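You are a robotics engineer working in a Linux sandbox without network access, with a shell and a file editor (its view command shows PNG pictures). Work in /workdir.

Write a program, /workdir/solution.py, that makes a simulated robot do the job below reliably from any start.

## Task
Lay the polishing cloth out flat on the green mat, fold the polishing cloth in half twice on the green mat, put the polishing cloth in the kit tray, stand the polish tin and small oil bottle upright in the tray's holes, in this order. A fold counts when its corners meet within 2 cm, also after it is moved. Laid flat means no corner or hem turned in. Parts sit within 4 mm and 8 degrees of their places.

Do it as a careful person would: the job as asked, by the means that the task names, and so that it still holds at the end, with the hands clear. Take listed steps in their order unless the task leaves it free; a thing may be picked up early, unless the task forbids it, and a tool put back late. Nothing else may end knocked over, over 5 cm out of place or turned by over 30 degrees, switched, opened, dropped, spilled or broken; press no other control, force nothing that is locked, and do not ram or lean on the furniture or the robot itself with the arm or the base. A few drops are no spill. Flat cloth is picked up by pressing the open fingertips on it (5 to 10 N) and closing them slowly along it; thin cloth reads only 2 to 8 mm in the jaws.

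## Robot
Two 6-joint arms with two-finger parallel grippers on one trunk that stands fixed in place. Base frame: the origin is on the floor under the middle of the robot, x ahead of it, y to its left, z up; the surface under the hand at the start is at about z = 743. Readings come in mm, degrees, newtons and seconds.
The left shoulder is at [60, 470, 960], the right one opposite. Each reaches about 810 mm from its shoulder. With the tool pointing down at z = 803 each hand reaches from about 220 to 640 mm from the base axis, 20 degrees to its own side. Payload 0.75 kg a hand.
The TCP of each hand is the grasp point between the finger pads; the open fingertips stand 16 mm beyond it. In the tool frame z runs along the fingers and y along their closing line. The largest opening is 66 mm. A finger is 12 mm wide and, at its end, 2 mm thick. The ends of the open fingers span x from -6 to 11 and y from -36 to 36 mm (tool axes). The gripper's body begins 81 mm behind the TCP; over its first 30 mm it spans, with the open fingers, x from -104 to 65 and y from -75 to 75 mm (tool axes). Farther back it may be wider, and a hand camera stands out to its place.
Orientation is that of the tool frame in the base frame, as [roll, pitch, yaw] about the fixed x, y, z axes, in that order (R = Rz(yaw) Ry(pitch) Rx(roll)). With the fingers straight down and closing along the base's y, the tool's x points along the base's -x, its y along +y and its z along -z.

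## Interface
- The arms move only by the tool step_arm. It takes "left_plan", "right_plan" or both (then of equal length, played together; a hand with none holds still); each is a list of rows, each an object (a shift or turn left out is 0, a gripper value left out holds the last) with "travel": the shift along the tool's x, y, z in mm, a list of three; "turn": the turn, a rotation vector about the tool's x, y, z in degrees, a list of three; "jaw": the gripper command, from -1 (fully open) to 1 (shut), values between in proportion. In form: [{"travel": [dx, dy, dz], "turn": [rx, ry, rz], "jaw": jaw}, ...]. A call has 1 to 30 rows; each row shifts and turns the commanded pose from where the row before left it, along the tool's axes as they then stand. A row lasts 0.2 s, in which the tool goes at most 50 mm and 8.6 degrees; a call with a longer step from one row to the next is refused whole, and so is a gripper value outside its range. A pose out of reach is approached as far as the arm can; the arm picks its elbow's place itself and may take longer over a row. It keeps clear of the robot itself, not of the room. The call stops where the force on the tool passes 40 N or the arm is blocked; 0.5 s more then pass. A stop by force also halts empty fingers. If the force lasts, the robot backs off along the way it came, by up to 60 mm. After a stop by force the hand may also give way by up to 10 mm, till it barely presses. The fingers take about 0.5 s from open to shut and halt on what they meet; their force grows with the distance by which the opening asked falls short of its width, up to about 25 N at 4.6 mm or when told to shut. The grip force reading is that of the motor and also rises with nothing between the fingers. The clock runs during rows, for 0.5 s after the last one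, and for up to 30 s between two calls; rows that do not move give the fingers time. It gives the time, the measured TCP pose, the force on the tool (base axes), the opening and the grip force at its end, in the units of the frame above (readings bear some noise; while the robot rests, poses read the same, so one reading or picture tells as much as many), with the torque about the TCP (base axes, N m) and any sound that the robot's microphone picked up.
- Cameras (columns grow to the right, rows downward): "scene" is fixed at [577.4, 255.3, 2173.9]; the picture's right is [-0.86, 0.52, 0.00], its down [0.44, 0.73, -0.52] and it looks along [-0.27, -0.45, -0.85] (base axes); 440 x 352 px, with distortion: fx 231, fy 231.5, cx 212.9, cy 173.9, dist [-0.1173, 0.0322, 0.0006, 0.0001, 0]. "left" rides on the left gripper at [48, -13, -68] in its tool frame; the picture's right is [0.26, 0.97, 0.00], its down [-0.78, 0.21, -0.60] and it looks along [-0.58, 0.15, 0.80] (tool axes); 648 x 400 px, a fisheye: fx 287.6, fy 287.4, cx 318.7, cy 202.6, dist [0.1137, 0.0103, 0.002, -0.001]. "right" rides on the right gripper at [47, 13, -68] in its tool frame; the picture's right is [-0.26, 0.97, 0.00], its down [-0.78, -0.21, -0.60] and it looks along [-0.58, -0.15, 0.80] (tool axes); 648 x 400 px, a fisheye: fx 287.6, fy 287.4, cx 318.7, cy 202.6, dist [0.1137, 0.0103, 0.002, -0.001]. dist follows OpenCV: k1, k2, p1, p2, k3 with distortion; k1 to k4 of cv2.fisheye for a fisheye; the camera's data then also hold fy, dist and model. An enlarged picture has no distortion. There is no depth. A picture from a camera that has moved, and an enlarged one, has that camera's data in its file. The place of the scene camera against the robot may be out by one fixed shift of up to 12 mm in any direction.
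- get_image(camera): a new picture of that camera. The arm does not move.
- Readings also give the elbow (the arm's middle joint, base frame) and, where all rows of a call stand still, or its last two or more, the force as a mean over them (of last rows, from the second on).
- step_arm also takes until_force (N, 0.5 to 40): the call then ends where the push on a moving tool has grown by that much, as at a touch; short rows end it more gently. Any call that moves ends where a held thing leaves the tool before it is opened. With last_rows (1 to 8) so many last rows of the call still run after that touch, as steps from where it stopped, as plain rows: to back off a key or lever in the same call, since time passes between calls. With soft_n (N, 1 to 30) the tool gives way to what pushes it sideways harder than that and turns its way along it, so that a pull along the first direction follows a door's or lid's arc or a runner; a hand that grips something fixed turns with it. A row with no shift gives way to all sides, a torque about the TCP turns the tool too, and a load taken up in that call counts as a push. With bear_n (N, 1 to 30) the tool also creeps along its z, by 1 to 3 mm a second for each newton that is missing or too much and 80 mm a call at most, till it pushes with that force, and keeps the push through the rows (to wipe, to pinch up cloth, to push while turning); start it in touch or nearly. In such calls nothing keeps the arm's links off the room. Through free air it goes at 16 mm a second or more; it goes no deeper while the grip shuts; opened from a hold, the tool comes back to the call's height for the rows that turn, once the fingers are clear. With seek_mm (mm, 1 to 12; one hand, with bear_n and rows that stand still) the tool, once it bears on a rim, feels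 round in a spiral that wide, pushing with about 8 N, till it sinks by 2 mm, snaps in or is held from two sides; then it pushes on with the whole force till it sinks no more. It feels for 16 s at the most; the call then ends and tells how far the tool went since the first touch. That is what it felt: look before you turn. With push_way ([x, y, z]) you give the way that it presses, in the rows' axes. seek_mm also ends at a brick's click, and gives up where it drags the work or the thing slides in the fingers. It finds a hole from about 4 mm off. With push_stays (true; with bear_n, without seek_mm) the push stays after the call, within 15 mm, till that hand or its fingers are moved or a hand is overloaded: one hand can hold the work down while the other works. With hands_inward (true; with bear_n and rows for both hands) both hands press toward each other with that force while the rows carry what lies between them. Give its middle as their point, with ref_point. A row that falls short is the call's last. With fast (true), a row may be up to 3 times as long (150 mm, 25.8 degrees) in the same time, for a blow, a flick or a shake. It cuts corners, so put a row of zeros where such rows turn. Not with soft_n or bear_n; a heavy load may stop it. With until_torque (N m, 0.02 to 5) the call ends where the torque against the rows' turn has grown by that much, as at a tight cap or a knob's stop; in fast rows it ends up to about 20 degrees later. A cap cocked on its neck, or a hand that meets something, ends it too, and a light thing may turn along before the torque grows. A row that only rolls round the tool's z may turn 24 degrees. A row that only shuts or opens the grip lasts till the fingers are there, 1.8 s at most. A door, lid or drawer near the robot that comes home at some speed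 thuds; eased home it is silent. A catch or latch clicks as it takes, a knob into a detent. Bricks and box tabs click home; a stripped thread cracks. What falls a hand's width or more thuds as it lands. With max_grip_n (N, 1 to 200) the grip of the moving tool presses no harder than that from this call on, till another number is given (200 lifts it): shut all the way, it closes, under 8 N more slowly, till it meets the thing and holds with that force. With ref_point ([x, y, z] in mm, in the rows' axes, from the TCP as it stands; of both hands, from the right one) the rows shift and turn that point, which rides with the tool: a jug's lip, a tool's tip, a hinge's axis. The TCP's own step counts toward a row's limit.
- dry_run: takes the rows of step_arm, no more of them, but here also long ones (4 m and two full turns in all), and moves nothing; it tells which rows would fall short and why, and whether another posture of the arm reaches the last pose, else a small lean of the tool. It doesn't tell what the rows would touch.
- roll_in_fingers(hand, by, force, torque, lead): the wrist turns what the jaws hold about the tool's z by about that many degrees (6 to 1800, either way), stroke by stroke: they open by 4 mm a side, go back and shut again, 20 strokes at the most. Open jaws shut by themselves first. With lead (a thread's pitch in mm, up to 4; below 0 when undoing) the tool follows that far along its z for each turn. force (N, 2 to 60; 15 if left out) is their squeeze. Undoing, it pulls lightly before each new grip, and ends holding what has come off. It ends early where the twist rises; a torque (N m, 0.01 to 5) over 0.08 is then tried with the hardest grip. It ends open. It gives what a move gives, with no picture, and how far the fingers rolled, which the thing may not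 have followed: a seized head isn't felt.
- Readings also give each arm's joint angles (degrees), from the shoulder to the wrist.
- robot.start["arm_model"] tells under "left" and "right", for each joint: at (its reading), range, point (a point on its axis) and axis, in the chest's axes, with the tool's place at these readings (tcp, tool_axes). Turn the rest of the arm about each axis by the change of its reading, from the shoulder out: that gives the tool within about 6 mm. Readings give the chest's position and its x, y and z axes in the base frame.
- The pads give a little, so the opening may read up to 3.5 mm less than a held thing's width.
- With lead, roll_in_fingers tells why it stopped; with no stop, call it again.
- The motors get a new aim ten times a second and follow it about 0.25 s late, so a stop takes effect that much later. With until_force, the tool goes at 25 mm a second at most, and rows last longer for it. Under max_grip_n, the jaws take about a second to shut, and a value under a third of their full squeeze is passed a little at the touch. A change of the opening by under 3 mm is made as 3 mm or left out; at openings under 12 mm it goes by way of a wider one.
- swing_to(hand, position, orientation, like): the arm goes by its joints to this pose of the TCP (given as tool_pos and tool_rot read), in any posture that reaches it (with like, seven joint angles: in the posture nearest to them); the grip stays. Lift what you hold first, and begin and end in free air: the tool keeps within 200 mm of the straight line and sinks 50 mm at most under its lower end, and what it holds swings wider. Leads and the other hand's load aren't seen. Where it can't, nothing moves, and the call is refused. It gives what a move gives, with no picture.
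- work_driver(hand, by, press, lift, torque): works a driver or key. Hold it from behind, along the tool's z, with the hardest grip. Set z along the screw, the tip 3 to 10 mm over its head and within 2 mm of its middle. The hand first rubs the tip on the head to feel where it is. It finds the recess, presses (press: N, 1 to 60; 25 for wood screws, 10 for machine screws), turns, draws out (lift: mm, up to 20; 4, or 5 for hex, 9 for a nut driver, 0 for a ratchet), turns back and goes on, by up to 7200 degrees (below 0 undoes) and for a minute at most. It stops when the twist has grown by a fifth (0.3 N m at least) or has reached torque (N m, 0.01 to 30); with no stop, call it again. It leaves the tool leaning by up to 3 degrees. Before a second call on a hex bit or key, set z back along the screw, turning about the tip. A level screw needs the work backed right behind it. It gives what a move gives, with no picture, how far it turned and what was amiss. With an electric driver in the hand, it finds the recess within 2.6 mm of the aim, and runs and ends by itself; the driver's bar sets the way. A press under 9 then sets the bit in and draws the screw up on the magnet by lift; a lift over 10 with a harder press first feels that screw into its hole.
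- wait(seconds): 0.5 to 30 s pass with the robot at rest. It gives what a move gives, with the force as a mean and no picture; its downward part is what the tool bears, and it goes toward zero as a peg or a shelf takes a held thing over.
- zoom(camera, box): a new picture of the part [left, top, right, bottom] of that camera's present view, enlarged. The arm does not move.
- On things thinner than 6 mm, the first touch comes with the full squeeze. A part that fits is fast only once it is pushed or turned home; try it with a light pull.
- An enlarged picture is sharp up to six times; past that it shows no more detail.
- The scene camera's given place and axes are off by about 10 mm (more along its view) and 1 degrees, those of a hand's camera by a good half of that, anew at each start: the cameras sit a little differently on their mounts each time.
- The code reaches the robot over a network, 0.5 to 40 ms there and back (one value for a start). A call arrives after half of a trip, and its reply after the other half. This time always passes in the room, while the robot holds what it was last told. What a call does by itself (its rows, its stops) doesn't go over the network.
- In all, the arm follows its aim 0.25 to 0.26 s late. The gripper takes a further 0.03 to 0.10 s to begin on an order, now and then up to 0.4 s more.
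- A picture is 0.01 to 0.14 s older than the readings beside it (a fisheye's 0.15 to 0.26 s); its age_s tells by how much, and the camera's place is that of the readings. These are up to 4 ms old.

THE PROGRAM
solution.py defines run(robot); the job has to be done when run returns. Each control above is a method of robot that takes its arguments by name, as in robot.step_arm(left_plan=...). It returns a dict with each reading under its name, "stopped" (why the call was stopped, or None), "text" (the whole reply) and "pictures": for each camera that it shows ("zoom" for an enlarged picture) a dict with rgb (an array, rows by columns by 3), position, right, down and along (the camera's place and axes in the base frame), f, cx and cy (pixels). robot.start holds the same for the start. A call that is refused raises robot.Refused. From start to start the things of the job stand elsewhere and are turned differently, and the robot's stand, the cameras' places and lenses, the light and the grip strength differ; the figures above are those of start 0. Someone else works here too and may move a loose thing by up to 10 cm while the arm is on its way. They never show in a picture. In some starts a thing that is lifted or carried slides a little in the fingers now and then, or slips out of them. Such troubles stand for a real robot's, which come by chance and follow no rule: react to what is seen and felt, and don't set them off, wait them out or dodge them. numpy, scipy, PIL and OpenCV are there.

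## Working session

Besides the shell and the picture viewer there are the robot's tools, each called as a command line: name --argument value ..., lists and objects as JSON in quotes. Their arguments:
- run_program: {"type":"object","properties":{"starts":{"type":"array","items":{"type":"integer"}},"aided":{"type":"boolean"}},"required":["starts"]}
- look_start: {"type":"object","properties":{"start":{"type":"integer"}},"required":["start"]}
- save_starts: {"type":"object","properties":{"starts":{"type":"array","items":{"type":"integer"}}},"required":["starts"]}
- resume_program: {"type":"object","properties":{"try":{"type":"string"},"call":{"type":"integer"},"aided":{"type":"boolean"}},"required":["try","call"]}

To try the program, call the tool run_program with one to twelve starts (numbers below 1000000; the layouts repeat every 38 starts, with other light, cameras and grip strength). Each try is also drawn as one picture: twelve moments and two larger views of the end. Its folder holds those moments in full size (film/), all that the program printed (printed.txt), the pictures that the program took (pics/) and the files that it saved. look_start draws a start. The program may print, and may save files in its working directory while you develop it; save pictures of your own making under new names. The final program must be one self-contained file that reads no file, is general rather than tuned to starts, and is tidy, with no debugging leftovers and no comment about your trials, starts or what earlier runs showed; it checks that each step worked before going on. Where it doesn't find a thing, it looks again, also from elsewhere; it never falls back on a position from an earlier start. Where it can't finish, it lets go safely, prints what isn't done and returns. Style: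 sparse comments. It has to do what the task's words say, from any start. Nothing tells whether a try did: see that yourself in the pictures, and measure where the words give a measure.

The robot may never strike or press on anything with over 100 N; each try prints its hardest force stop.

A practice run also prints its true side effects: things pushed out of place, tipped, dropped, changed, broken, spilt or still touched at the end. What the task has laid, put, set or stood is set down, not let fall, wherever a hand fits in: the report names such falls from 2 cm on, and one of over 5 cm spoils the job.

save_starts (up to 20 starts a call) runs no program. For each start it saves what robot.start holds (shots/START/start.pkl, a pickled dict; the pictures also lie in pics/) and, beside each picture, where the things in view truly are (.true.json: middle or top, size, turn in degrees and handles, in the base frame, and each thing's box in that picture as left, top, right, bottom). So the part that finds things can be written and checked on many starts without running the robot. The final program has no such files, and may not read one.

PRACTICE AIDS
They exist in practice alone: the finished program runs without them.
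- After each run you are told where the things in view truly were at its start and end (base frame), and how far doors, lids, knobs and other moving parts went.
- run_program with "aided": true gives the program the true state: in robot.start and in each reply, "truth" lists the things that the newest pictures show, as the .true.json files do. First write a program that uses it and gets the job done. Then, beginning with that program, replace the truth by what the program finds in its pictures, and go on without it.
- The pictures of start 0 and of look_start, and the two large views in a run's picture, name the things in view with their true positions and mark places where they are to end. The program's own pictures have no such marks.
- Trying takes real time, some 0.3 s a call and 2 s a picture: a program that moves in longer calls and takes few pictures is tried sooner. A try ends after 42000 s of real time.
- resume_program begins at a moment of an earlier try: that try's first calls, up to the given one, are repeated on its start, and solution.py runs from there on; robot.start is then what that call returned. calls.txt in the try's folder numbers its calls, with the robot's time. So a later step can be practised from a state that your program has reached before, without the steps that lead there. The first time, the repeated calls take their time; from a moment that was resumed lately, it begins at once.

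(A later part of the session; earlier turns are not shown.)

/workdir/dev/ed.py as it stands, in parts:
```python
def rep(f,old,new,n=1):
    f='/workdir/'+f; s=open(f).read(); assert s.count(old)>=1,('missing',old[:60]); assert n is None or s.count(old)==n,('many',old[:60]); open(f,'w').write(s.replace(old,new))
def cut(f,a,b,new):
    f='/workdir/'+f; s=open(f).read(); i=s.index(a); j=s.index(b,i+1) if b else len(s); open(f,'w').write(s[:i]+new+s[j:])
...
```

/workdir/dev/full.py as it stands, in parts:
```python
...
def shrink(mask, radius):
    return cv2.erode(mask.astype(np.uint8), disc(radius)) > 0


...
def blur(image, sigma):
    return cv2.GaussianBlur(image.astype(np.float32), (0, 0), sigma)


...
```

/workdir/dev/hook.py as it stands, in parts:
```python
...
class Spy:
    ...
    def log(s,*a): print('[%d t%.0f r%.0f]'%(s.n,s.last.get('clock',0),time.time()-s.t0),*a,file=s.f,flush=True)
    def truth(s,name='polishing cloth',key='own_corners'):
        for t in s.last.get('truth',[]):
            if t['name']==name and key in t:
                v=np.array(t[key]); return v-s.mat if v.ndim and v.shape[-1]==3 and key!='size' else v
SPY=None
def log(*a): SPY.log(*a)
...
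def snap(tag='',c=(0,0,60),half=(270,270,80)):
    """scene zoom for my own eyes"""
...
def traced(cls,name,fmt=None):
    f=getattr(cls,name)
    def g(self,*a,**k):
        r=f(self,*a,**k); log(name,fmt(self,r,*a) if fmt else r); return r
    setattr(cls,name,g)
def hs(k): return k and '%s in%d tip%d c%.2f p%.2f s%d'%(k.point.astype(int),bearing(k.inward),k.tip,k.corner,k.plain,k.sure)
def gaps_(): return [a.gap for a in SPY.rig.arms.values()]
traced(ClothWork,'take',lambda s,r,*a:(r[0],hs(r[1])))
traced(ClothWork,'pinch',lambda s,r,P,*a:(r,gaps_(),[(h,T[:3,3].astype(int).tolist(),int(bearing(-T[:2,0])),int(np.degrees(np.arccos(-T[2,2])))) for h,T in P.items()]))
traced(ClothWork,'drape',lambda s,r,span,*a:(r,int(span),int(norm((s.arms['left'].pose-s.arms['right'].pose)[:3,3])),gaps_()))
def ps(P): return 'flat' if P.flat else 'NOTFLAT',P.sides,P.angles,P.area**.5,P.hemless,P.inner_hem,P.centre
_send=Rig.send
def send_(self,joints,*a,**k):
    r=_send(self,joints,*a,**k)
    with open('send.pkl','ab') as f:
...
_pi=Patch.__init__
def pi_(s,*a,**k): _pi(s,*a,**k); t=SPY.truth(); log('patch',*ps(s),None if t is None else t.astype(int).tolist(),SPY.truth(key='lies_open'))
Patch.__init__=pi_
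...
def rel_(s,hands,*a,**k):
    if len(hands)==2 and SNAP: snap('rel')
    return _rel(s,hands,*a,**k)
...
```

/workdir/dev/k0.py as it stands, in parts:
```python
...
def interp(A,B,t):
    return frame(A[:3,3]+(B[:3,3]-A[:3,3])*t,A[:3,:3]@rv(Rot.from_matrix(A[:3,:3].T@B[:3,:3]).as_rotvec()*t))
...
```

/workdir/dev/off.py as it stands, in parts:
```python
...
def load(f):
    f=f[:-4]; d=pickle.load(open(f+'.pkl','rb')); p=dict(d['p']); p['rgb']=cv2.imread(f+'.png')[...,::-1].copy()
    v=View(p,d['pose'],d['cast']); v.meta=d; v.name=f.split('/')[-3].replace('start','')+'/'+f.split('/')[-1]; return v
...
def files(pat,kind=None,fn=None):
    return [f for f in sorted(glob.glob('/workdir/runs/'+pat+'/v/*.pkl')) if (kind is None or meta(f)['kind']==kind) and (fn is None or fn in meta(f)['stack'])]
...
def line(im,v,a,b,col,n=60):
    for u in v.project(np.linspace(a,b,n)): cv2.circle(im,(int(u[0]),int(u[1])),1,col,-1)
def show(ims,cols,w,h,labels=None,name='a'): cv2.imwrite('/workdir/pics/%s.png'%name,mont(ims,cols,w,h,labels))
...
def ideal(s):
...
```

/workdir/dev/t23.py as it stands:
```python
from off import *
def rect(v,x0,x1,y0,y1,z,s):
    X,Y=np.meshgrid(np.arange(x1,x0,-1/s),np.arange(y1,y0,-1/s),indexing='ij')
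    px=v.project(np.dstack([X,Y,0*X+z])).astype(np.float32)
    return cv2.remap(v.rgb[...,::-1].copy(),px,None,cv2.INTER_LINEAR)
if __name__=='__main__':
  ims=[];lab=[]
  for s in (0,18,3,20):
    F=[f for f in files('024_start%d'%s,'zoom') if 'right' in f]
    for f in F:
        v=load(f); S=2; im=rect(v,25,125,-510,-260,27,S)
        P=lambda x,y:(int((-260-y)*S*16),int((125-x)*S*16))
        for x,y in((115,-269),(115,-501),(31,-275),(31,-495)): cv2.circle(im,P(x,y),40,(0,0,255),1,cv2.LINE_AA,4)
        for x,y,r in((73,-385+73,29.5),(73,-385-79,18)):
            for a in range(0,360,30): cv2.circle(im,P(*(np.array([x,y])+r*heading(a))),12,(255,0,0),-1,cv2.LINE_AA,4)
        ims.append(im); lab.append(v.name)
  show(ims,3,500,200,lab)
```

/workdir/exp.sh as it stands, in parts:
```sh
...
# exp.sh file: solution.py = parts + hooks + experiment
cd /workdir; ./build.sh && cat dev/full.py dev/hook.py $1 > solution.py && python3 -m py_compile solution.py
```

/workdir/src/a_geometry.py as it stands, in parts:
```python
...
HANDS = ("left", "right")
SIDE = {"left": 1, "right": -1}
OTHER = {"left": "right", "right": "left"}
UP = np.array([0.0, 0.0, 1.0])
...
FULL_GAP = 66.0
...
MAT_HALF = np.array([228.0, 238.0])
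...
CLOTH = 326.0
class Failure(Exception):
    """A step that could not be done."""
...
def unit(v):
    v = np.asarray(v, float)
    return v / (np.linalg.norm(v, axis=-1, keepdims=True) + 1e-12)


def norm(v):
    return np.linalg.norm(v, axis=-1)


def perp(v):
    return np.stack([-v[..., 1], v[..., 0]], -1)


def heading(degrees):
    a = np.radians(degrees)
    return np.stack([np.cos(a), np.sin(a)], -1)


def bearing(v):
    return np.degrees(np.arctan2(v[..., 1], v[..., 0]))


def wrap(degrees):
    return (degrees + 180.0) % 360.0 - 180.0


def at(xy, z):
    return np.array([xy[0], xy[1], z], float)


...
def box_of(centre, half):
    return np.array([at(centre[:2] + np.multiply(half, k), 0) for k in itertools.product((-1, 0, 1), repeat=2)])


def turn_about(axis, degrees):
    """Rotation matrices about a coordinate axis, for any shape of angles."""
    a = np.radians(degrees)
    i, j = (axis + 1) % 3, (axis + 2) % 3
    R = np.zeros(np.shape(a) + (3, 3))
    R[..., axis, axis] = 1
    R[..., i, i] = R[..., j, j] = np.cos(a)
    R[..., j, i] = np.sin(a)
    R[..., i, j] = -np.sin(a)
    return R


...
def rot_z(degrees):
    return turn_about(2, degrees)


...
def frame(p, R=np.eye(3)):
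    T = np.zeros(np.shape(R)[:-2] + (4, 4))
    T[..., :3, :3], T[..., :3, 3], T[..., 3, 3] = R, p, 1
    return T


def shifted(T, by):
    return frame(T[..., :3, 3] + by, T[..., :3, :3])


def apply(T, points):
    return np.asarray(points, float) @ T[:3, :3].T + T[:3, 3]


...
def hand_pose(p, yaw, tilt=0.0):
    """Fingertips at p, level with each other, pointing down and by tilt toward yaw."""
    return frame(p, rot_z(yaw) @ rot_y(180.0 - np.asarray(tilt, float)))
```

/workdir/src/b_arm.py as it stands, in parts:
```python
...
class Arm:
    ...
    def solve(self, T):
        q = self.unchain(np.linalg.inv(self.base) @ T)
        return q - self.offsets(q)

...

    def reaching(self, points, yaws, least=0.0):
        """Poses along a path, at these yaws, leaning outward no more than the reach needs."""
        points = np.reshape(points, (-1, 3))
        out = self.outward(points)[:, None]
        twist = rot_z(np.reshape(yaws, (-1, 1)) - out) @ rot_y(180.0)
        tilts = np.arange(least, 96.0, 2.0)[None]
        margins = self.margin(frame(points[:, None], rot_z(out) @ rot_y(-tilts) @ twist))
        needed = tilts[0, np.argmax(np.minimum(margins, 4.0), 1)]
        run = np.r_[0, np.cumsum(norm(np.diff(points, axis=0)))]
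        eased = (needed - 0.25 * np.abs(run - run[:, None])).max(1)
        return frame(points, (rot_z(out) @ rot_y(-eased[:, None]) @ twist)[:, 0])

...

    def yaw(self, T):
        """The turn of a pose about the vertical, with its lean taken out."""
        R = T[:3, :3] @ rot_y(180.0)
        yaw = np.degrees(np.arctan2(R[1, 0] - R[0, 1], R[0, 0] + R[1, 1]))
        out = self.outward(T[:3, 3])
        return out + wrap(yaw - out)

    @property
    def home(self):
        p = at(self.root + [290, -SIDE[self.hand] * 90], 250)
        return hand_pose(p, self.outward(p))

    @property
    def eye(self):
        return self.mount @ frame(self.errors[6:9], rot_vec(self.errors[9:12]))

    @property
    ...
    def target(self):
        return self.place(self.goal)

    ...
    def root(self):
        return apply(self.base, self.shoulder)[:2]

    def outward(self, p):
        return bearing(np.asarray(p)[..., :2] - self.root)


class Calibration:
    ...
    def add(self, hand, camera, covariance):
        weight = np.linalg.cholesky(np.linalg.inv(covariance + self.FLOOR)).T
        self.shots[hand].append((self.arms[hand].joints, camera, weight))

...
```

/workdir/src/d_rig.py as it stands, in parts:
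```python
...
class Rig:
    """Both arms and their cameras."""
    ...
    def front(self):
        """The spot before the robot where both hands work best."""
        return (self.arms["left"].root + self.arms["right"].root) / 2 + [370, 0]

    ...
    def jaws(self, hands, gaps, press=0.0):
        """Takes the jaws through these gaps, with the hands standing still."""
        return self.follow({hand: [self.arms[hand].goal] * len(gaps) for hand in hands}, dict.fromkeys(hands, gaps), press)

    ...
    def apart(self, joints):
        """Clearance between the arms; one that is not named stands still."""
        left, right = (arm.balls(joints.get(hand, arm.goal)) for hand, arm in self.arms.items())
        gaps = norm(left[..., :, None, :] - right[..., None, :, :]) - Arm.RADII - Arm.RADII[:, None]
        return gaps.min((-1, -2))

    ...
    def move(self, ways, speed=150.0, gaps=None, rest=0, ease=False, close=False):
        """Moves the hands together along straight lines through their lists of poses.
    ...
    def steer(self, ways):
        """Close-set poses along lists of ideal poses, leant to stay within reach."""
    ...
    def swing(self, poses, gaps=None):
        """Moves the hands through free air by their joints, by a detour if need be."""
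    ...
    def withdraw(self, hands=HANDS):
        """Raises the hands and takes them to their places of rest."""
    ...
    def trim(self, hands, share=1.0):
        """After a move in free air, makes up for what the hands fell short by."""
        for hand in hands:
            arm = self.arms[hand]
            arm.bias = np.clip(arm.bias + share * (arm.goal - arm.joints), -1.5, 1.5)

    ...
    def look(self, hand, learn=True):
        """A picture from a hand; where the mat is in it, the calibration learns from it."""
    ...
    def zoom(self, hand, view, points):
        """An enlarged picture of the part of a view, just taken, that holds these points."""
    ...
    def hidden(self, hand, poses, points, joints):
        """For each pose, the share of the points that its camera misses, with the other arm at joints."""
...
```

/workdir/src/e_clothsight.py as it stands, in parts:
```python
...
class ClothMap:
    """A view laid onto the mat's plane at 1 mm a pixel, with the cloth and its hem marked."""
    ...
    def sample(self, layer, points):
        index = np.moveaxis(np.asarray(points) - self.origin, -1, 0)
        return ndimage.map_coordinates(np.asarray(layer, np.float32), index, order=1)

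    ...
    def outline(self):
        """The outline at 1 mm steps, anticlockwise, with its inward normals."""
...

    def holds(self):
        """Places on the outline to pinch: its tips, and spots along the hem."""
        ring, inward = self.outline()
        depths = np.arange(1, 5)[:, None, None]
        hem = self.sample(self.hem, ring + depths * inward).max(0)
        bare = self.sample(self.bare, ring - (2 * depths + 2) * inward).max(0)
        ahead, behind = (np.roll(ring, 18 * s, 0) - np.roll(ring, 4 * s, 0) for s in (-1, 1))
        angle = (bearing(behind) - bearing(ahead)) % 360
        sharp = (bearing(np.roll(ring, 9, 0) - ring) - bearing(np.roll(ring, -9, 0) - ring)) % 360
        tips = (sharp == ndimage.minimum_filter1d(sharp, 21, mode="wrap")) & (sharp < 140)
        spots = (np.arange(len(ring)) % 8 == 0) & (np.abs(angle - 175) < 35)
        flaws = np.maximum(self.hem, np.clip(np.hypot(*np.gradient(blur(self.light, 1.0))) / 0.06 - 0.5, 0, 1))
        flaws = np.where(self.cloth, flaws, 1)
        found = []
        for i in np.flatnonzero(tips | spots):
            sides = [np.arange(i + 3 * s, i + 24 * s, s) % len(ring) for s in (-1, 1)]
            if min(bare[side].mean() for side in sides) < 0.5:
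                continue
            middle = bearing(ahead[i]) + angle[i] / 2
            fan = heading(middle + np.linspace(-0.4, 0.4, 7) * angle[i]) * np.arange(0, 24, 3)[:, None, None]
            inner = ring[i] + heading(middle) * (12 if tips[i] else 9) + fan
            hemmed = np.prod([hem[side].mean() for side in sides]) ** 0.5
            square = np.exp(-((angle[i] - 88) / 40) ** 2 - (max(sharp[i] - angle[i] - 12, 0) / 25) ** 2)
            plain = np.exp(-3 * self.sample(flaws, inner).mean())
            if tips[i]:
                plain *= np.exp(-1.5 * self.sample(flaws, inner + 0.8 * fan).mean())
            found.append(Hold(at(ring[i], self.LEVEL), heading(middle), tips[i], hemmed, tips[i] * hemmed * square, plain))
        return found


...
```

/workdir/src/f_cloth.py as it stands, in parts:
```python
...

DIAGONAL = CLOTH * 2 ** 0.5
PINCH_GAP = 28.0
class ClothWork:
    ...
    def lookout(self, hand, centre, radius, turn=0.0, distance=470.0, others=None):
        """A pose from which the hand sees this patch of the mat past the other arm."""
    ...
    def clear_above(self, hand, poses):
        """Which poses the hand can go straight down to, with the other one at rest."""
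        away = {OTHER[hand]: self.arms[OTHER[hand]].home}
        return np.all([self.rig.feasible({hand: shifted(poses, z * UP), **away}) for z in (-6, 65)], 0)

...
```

View /workdir/pics/a.png

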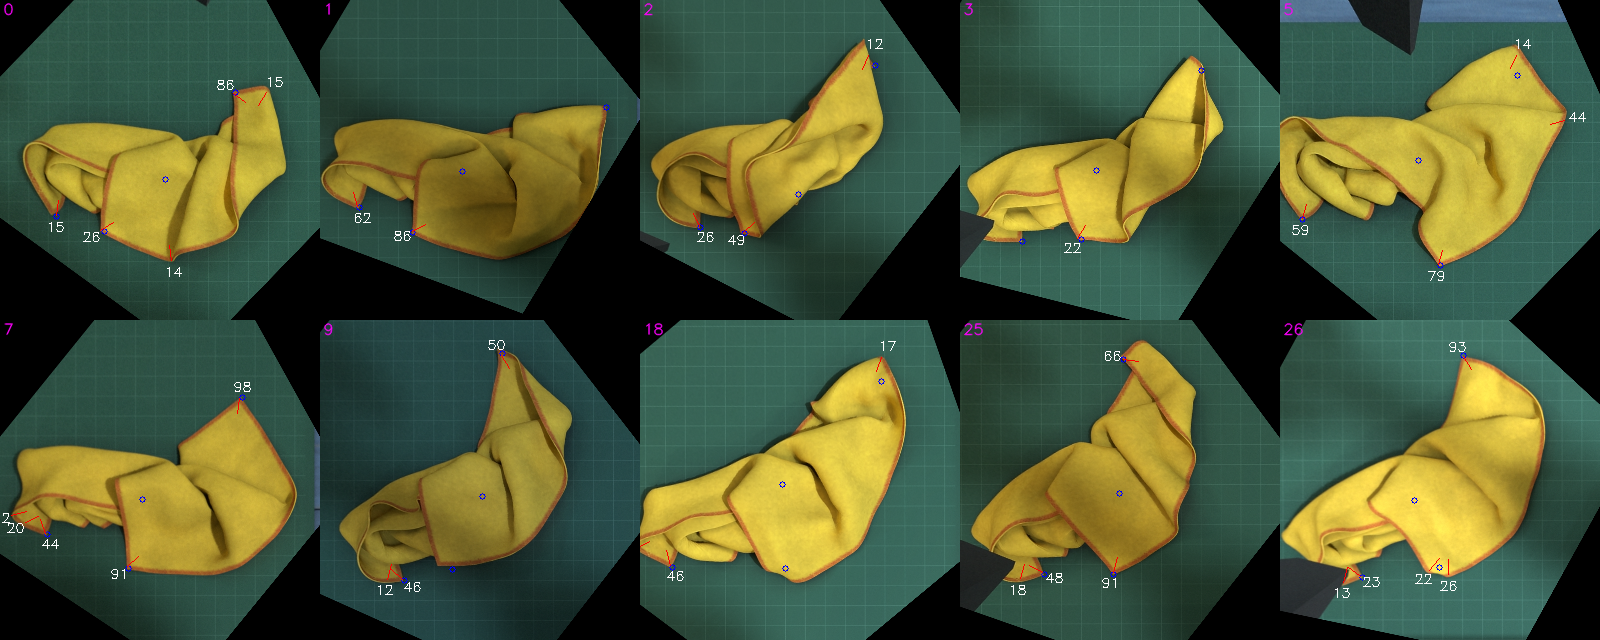

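```bash
cd /workdir; mkdir -p old; cp -r src old/src_1; cd dev; python3 - <<'P'
from ed import *
cut('src/e_clothsight.py','    def holds(self):',None,'''
class Spots:
    """Places along a map's outline, graded by how likely a pinch there takes one hem alone."""

    PITCH = 4

    def __init__(self, sheet, other):
        ring, inward = sheet.outline()
        depths = np.arange(1, 5)[:, None, None]

        def nearby(values, size=13):
            return ndimage.uniform_filter1d(values.astype(float), size, mode="wrap")

        def angle(near, far):
            ahead, behind = (np.roll(ring, far * s, 0) - np.roll(ring, near * s, 0) for s in (-1, 1))
            return (bearing(behind) - bearing(ahead)) % 360

        hem = sheet.sample(sheet.hem, ring + depths * inward).max(0)
        bare = sheet.sample(sheet.bare, ring - (2 * depths + 4) * inward).mean(0)
        creases = np.clip(np.hypot(*np.gradient(blur(sheet.light, 1.0))) / 0.06 - 0.5, 0, 1)
        flaws = sheet.sample(np.where(sheet.cloth, np.maximum(sheet.hem, creases), 1),
                             ring + np.arange(8, 24, 2)[:, None, None] * inward).mean(0)
        raised = cKDTree(other.outline()[0]).query(ring)[0]
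        grade = nearby(hem) * nearby(bare) * np.exp(-3 * nearby(flaws) - ((angle(0, 12) - 178) / 50) ** 2)
        grade *= 0.25 + 0.75 * np.exp(-(nearby(raised) / 5) ** 2)
        corner = nearby(hem, 41) * np.exp(-((angle(4, 18) - 88) / 30) ** 2)
        self.points, self.inward, self.hem, self.grade, self.corner = (
            a[::self.PITCH] for a in (ring, inward, nearby(hem, 5), grade, corner))

    def runs(self):
        """Pairs of spots that may share a hem: their indices, their distance along it, and their worth."""
        count = len(self.points)
        first = np.arange(count)[:, None]
        steps = np.arange(min(count // 2, 380 // self.PITCH))
        last = (first + steps) % count
        hem = np.cumsum(self.hem[last], 1) / (steps + 1)
        corners = np.roll(np.maximum.accumulate(self.corner[last] * (steps > 2), 1), 2, 1)
        length = np.broadcast_to(steps * self.PITCH, last.shape)
        worth = np.interp(length, [90, 200, 270, 295, 320, 380], [0, 0.55, 0.8, 1, 1, 0.7])
        worth *= hem ** 2 * (1 - corners) * np.sqrt(self.grade[first] * self.grade[last])
        return np.broadcast_to(first, last.shape).ravel(), last.ravel(), length.ravel(), worth.ravel()


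class Patch:
    """The cloth as a four-sided patch, from maps that share their origin."""

    def __init__(self, sheets):
        whole = copy.copy(sheets[0])
        whole.cloth = np.any([sheet.cloth for sheet in sheets], 0)
        whole.cloth &= ~np.any([shrink(sheet.bare, 1) for sheet in sheets], 0)
        whole.hem = np.max([sheet.hem for sheet in sheets], 0)
        ring, inward = whole.outline()
        box = cv2.boxPoints(cv2.minAreaRect(ring.astype(np.float32)))
        self.corners = box[np.argsort(bearing(box - box.mean(0)))].astype(float)
        for _ in range(2):
            nearest = np.argmin(self.depths(ring), 1)
            if np.bincount(nearest, minlength=4).min() > 20:
                lines = np.array([cv2.fitLine(ring[nearest == side].astype(np.float32), cv2.DIST_L1, 0, 0.01, 0.01)[:, 0]
                                  for side in range(4)], float)
                lines = np.c_[perp(lines[:, :2]), -(perp(lines[:, :2]) * lines[:, 2:]).sum(1)]
                meets = np.cross(np.roll(lines, 1, 0), lines)
                if np.abs(meets[:, 2]).min() > 0.7:
                    self.corners = meets[:, :2] / meets[:, 2:]
        self.sheets = sheets
        self.ring = ring
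        self.centre = self.corners.mean(0)
        self.middles = (np.roll(self.corners, -1, 0) + self.corners) / 2
        self.sides = norm(np.roll(self.corners, -1, 0) - self.corners)
        self.area = whole.cloth.sum()
        self.blunt = cKDTree(ring).query(self.corners)[0]
        self.ragged = np.abs(self.depths(ring).min(1)).max()
        hem = whole.sample(whole.hem, ring + np.arange(0, 6)[:, None, None] * inward).max(0) > 0.4
        self.hemmed = np.bincount(nearest, hem, 4) / (np.bincount(nearest, minlength=4) + 1e-9)
        strays = np.sort(self.depths(np.argwhere(whole.cloth & (whole.hem > 0.7)) + whole.origin).min(1))
        self.stray = strays[-15] if len(strays) > 15 else 0.0

    @property
    def inward(self):
        return perp(unit(np.roll(self.corners, -1, 0) - self.corners))

    def depths(self, points):
        """How far inside each of the sides the points lie."""
        return ((points[:, None] - self.corners) * self.inward).sum(-1)

    @property
    def unevenness(self):
        """Below 1 if the cloth lies open with no corner or hem turned in."""
        return max((CLOTH - self.sides.min()) / 14, self.blunt.max() / 11, self.ragged / 10,
                   (1 - self.hemmed.min()) / 0.12, self.stray / 13)
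''')
cut('src/f_cloth.py','DIAGONAL =',None,'''def bar_poses(rows, grips):
    """Poses of hands that hold the ends of a line; rows: x, y, z, bearing, length, pitch."""
    rows = np.reshape(rows, (-1, 6))
    turns = rot_z(rows[:, 3]) @ turn_about(0, rows[:, 5])
    return {hand: frame(rows[:, :3] + SIDE[hand] * rows[:, 4:5] / 2 * turns[:, :, 0], turns @ grips[hand])
            for hand in HANDS}


class ClothWork:
    """Looks at the cloth, spreads it, folds it and packs it."""

    PINCH_GAP = 26.0
    HEM_DEPTH = 3.0
    RIDGE_DEPTH = 9.0

    def __init__(self, rig):
        self.rig = rig
        self.arms = rig.arms
        self.extent = box_of((0, 0), MAT_HALF - 40)

    def survey(self):
        """The cloth as both hands see it."""
        rig = self.rig
        for _ in range(3):
            poses = {hand: arm.home for hand, arm in self.arms.items()}
            for hand in ("right", "left", "right"):
                pose = rig.lookout(hand, self.extent, partner=poses[OTHER[hand]])
                poses[hand] = poses[hand] if pose is None else pose
            rig.swing(poses, dict.fromkeys(HANDS, FULL_GAP))
            views = {hand: rig.look(hand) for hand in HANDS}
            centre = self.extent.mean(0)
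            sheets = {hand: ClothMap(view, centre) for hand, view in views.items()}
            if min(sheet.area for sheet in sheets.values()) < 3000:
                self.extent = box_of(centre / 2, MAT_HALF + 60)
                continue
            aimed, self.extent = self.extent, hull_of(Patch(list(sheets.values())).ring, 15)
            missed = max(rig.hidden(hand, poses[hand][None], self.extent, self.arms[OTHER[hand]].goal) for hand in HANDS)
            if missed == 0 or norm(hull_of(aimed, 0) - self.extent).mean() < 25 or _ == 2:
                return Patch([ClothMap(rig.zoom(hand, views[hand], hull_of(sheet.points(), 25)), centre)
                              for hand, sheet in sheets.items()])
        raise Failure("the polishing cloth was not found")

    def pinch_options(self, hand, point, yaw, upright=1.0):
        """The poses for a pinch at a point with the jaws square to yaw, and their costs."""
        flips, skews, tilts = (a.ravel() for a in np.meshgrid([0, 180], np.arange(-30, 31, 10), np.arange(-42, 43, 6)))
        yaws = yaw + flips + skews
        points = point + 4 * np.sign(tilts)[:, None] * heading(yaws)
        poses = hand_pose(np.c_[points, 1 + 6 * np.abs(np.sin(np.radians(tilts)))], yaws, tilts)
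        costs = upright * (tilts / 45) ** 2 + (skews / 35) ** 2 + (self.arms[hand].solve(poses)[:, 5] / 180) ** 4
        ok = self.rig.clear_above(hand, poses)
        return poses[ok], costs[ok]

    def pair_option(self, aims):
        """The cost and the poses of the best pinch by both hands."""
        poses, costs = zip(*(self.pinch_options(hand, *aims[hand]) for hand in HANDS))
        left, right = (self.arms[hand].solve(T) for hand, T in zip(HANDS, poses))
        total = np.where(self.rig.apart({"left": left[:, None], "right": right}) > 14, np.add.outer(*costs), np.inf)
        if not np.isfinite(total).any():
            return np.inf, None
        return total.min(), {hand: T[i] for hand, T, i in zip(HANDS, poses, np.unravel_index(total.argmin(), total.shape))}

    def pinch(self, poses, press):
        """Presses the open fingertips on the cloth and closes them; tells whether all hold some."""
        rig = self.rig

        def above(height):
            return {hand: shifted(T, height * UP) for hand, T in poses.items()}

        rig.swing(above(65), dict.fromkeys(poses, self.PINCH_GAP))
        rig.move(above(16), 70)
        rig.trim(poses)
        rig.move(above(0), 30)
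        gaps = np.r_[[self.PINCH_GAP] * 2, np.linspace(self.PINCH_GAP, 0, 7), 0]
        if rig.jaws(poses, gaps, press * np.minimum(np.arange(1, 11) / 3, 1)):
            rig.jaws(poses, [0, 0], press)
        rig.jaws(poses, [0])
        rig.move(above(20), 60)
        return self.holding(poses)

    def holding(self, hands=HANDS):
        return all(0.4 < self.arms[hand].gap < 15 for hand in hands)

    def carry(self, ways, speed, ease=True):
        """Takes the hands along their ideal ways; tells whether they still hold the cloth."""
        return not self.rig.move(self.rig.steer(ways), speed, ease=ease) and self.holding(ways)

    def let_down(self):
        """Lowers what the hands still hold onto the mat, and frees them."""
        for hand, arm in self.arms.items():
            if not self.holding([hand]):
                self.rig.jaws([hand], [self.PINCH_GAP])
        holders = [hand for hand in HANDS if self.holding([hand])]
        self.rig.withdraw([hand for hand in HANDS if hand not in holders])
        if holders:
            middle = np.mean([self.arms[hand].target[:3, 3] for hand in holders], 0)
            shift = at(self.place - middle[:2], 0) * min(middle[2] / 250, 1)
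            self.carry({hand: shifted(self.arms[hand].target, shift + UP * (20 - middle[2])) for hand in holders}, 120)
            self.release(holders, np.zeros(2))

    def release(self, hands, onward):
        """Opens the jaws and draws them off the cloth."""
        rig = self.rig
        rig.move({hand: shifted(self.arms[hand].target, at(5 * onward, 1)) for hand in hands}, 10,
                 dict.fromkeys(hands, [14, 22, 28]), rest=2, close=True)
        rig.move(rig.steer({hand: [shifted(self.arms[hand].target, at(26 * onward, z)) for z in (3, 60)] for hand in hands}), 70)

    @property
    def place(self):
        """Where the open cloth's middle belongs."""
        free = MAT_HALF - CLOTH / 2 - 20
        return np.clip(self.rig.front + [15, 0], -free, [free[0], 20])

    @property
    def bar(self):
        """The line between the hands, as a row for bar_poses."""
        left, right = (self.arms[hand].target[:3, 3] for hand in HANDS)
        return np.r_[(left + right) / 2, 90 + wrap(bearing(left - right) - 90), norm(left - right), 0]

    def hem_pinch(self, views, shunned):
        """Poses that pinch the best stretch of hem at both ends, how they sit on it, and its length."""
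        choices = []
        for spots in views:
            first, last, length, worth = spots.runs()
            fresh = np.prod([1 - 0.6 * (norm(spots.points - p) < 15) for p in [(1e3, 1e3), *shunned]], 0)
            ease = {hand: fresh * np.interp(norm(spots.points - arm.root), [590, 660, 715], [1, 0.85, 0])
                    for hand, arm in self.arms.items()}
            for sense, ends in ((1, (first, last)), (-1, (last, first))):
                across = unit(spots.points[ends[0]] - spots.points[ends[1]])[:, 1]
                score = worth * ease["left"][ends[0]] * ease["right"][ends[1]] * np.interp(across, [-0.35, -0.1, 1], [0, 0.9, 1])
                for _ in range(5):
                    k = np.argmax(score)
                    aims = {hand: (spots.points[i[k]] + self.HEM_DEPTH * spots.inward[i[k]],
                                   bearing(sense * perp(spots.inward[i[k]]))) for hand, i in zip(HANDS, ends)}
                    choices.append((score[k], aims, length[k]))
                    score = score * (np.abs(first - first[k]) + np.abs(last - last[k]) > 8)
        for score, aims, length in sorted(choices, key=lambda choice: -choice[0]):
            _, poses = self.pair_option(aims)
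            if poses and score > 0.12:
                return poses, {hand: rot_z(-aims[hand][1]) @ T[:3, :3] for hand, T in poses.items()}, length
        return None

    def lay_out(self, grips, length):
        """Hangs the cloth by the held hem, draws that taut, and lays the cloth down toward the robot."""
        end = self.place - [CLOTH / 2 - 16, 0]
        reach = np.sqrt(755 ** 2 - (320 + abs(end[1] - self.rig.front[1])) ** 2)
        start = np.array([min(end[0] + 410, self.arms["left"].root[0] + reach), end[1]])
        first, span = self.bar, max(min(length, 290) - 25, self.bar[4] - 10)
        top = np.r_[start, CLOTH + 35, 90, span, 0]
        share = np.linspace(0, 1, 9)[1:, None] ** [1.8, 1, 0.7, 1, 1, 1]
        if not self.carry(bar_poses(first + share * (top - first), grips), 150):
            return False
        taut = span
        while span < taut + 10 and span < 400:
            span += 22
            if not self.carry(bar_poses([*top[:4], span, 0], grips), 60, False):
                return False
            taut = norm((self.arms["left"].pose - self.arms["right"].pose)[:3, 3])
        hang = np.hypot(CLOTH, CLOTH - min(taut + 20, CLOTH)) + max(taut - CLOTH, 0) / 2
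        way = [(start[0] - 5, min(hang + 5, top[2]), 0), (start[0] - 100, hang - 45, 0), (end[0] + 55, 32, -35), (end[0], 11, -35)]
        if not self.carry(bar_poses([(x, end[1], z, 90, taut + 2, pitch) for x, z, pitch in way], grips), 110):
            return False
        self.release(HANDS, np.array([-1.0, 0.0]))
        self.extent = box_of(self.place, [CLOTH / 2 + 15] * 2)
        return True

    def trail(self, views, shunned):
        """Hangs the cloth from one hand and draws it out along the mat, to bring other hems to light."""
        choices = []
        for spots, (hand, arm) in itertools.product(views, self.arms.items()):
            score = (0.02 + spots.grade) * (0.3 + ndimage.maximum_filter1d(spots.corner, 11, mode="wrap"))
            score *= np.prod([1 - 0.6 * (norm(spots.points - p) < 15) for p in [(1e3, 1e3), *shunned]], 0)
            score *= np.interp(norm(spots.points - arm.root), [400, 590, 700], [1, 0.9, 0])
            for i in np.argsort(-score)[:12:4]:
                poses, costs = self.pinch_options(hand, spots.points[i] + 5 * spots.inward[i], bearing(spots.inward[i]) + 90)
                if len(poses):
                    choices.append((score[i], hand, poses[np.argmin(costs)]))
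        if not choices:
            raise Failure("the polishing cloth is out of reach")
        _, hand, pose = max(choices, key=lambda choice: choice[0])
        shunned.append(pose[:2, 3])
        if self.pinch({hand: pose}, 8):
            arm, side = self.arms[hand], SIDE[hand]
            points = [at(pose[:2, 3], 250), at(self.place + [0, -side * 140], 450), at(self.place + [-30, side * 140], 110),
                      at(self.place + [-110, side * 160], 15)]
            if self.carry({hand: [hand_pose(p, arm.outward(p)) for p in points]}, 150):
                self.release([hand], np.array([-1.0, 0.0]))
        self.extent = box_of((0, 0), MAT_HALF - 40)

    def spread(self):
        """Works the cloth till it lies flat on the mat."""
        shunned, areas = [], []
        for attempt in range(16):
            patch = self.survey()
            if patch.unevenness < 1 + 0.03 * attempt and (np.abs(patch.ring) < MAT_HALF + 3).all():
                return patch
            views = [Spots(*patch.sheets), Spots(*patch.sheets[::-1])]
            areas.append(patch.area / CLOTH ** 2)
            stuck = len(areas) > 2 and max(areas[-2:]) < min(areas[-3] + 0.04, 0.75)
            plan = None if stuck else self.hem_pinch(views, shunned)
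            if plan is None:
                self.trail(views, shunned)
                areas = []
            elif self.pinch(plan[0], 8) and self.lay_out(*plan[1:]):
                shunned = []
            else:
                shunned += [T[:2, 3] for hand, T in plan[0].items() if not self.holding([hand])]
            self.let_down()
        raise Failure("the polishing cloth could not be laid flat")
''')
rep('src/a_geometry.py','''def turn_about(''','''def hull_of(points, margin):
    """Twelve points round the given ones, so far outside them."""
    ways = heading(np.arange(15, 360, 30))
    return np.c_[points[np.argmax(points[:, :2] @ ways.T, 0), :2] + margin * ways, np.zeros(12)]


def turn_about(''')
cut('src/b_arm.py','    def reaching(','    @property\n    def home','')
cut('dev/hook.py','def hs(k)','_send=Rig.send','''def gaps_(): return [a.gap for a in SPY.rig.arms.values()]
def yt(T): return T[:3,3].astype(int).tolist(),int(bearing(-T[:2,0])),int(np.degrees(np.arccos(-T[2,2])))
traced(ClothWork,'pinch',lambda s,r,P,*a:(r,gaps_(),[(h[0],*yt(T)) for h,T in P.items()]))
traced(ClothWork,'lay_out',lambda s,r,g,L:(r,int(L),int(s.bar[4]),gaps_()))
traced(ClothWork,'trail')
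traced(Rig,'jaws',lambda s,r,H,*a:[(h[0],(s.arms[h].pose-s.arms[h].target)[:3,3],s.arms[h].force.round(),s.arms[h].gap) for h in H])
def ps(P): return 'u%.2f'%P.unevenness,P.sides.round(),'b',P.blunt.round(),'r%.0f s%.0f a%.2f'%(P.ragged,P.stray,P.area/CLOTH**2),(P.hemmed*100).round()
''')
rep('dev/hook.py',"def pi_(s,*a,**k): _pi(s,*a,**k); t=SPY.truth(); log(","def pi_(s,*a,**k): _pi(s,*a,**k); t=SPY.truth(); s.sheets[0].view.rgb.shape[:2]!=(400,648) and log(")
rep('dev/hook.py',"    if len(hands)==2 and SNAP: snap('rel')","    if SNAP:\n        for h in hands: s.rig.look(h,False)")
P
../build.sh; cat > t33.py <<'P'
from off import *
from t23 import rect
ims=[];lab=[]
for s in(0,1,2,3,5,7,9,18,25,26):
    run='013_start%d'%s; rig=ideal(s); W=ClothWork(rig)
    V=[load(f) for f in files(run,'zoom')[:2]]; t=truth(V[0]); c=t.mean(0); M=[ClothMap(v) for v in V]; S=1.0; R=160; t0=time.time(); X=[Spots(*M),Spots(*M[::-1])]; plan=W.hem_pinch(X,[]); Patch(M)
    im=rect(V[1],c[0]-R+20,c[0]+R+20,c[1]-R-20,c[1]+R-20,2,S); P=lambda p:(int((c[1]+R-20-p[1])*S),int((c[0]+R+20-p[0])*S))
    for p,n,g in zip(X[1].points,X[1].inward,X[1].grade): cv2.line(im,P(p),P(p-15*g*n),(255,255,255),1)
    if plan:
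        for (h,T),col in zip(plan[0].items(),((255,0,0),(0,0,255))): cv2.line(im,P(apply(T,[0,13,0])),P(apply(T,[0,-13,0])),col,3)
    ims.append(im); lab.append('%d %.2f %.2f %s'%(s,X[0].runs()[3].max(),X[1].runs()[3].max(),plan and [yt(T) for T in plan[0].values()]))
print(time.time()-t0)
show(ims,5,320,320,lab)
P
python3 t33.py
```

```text
0.15754318237304688
```

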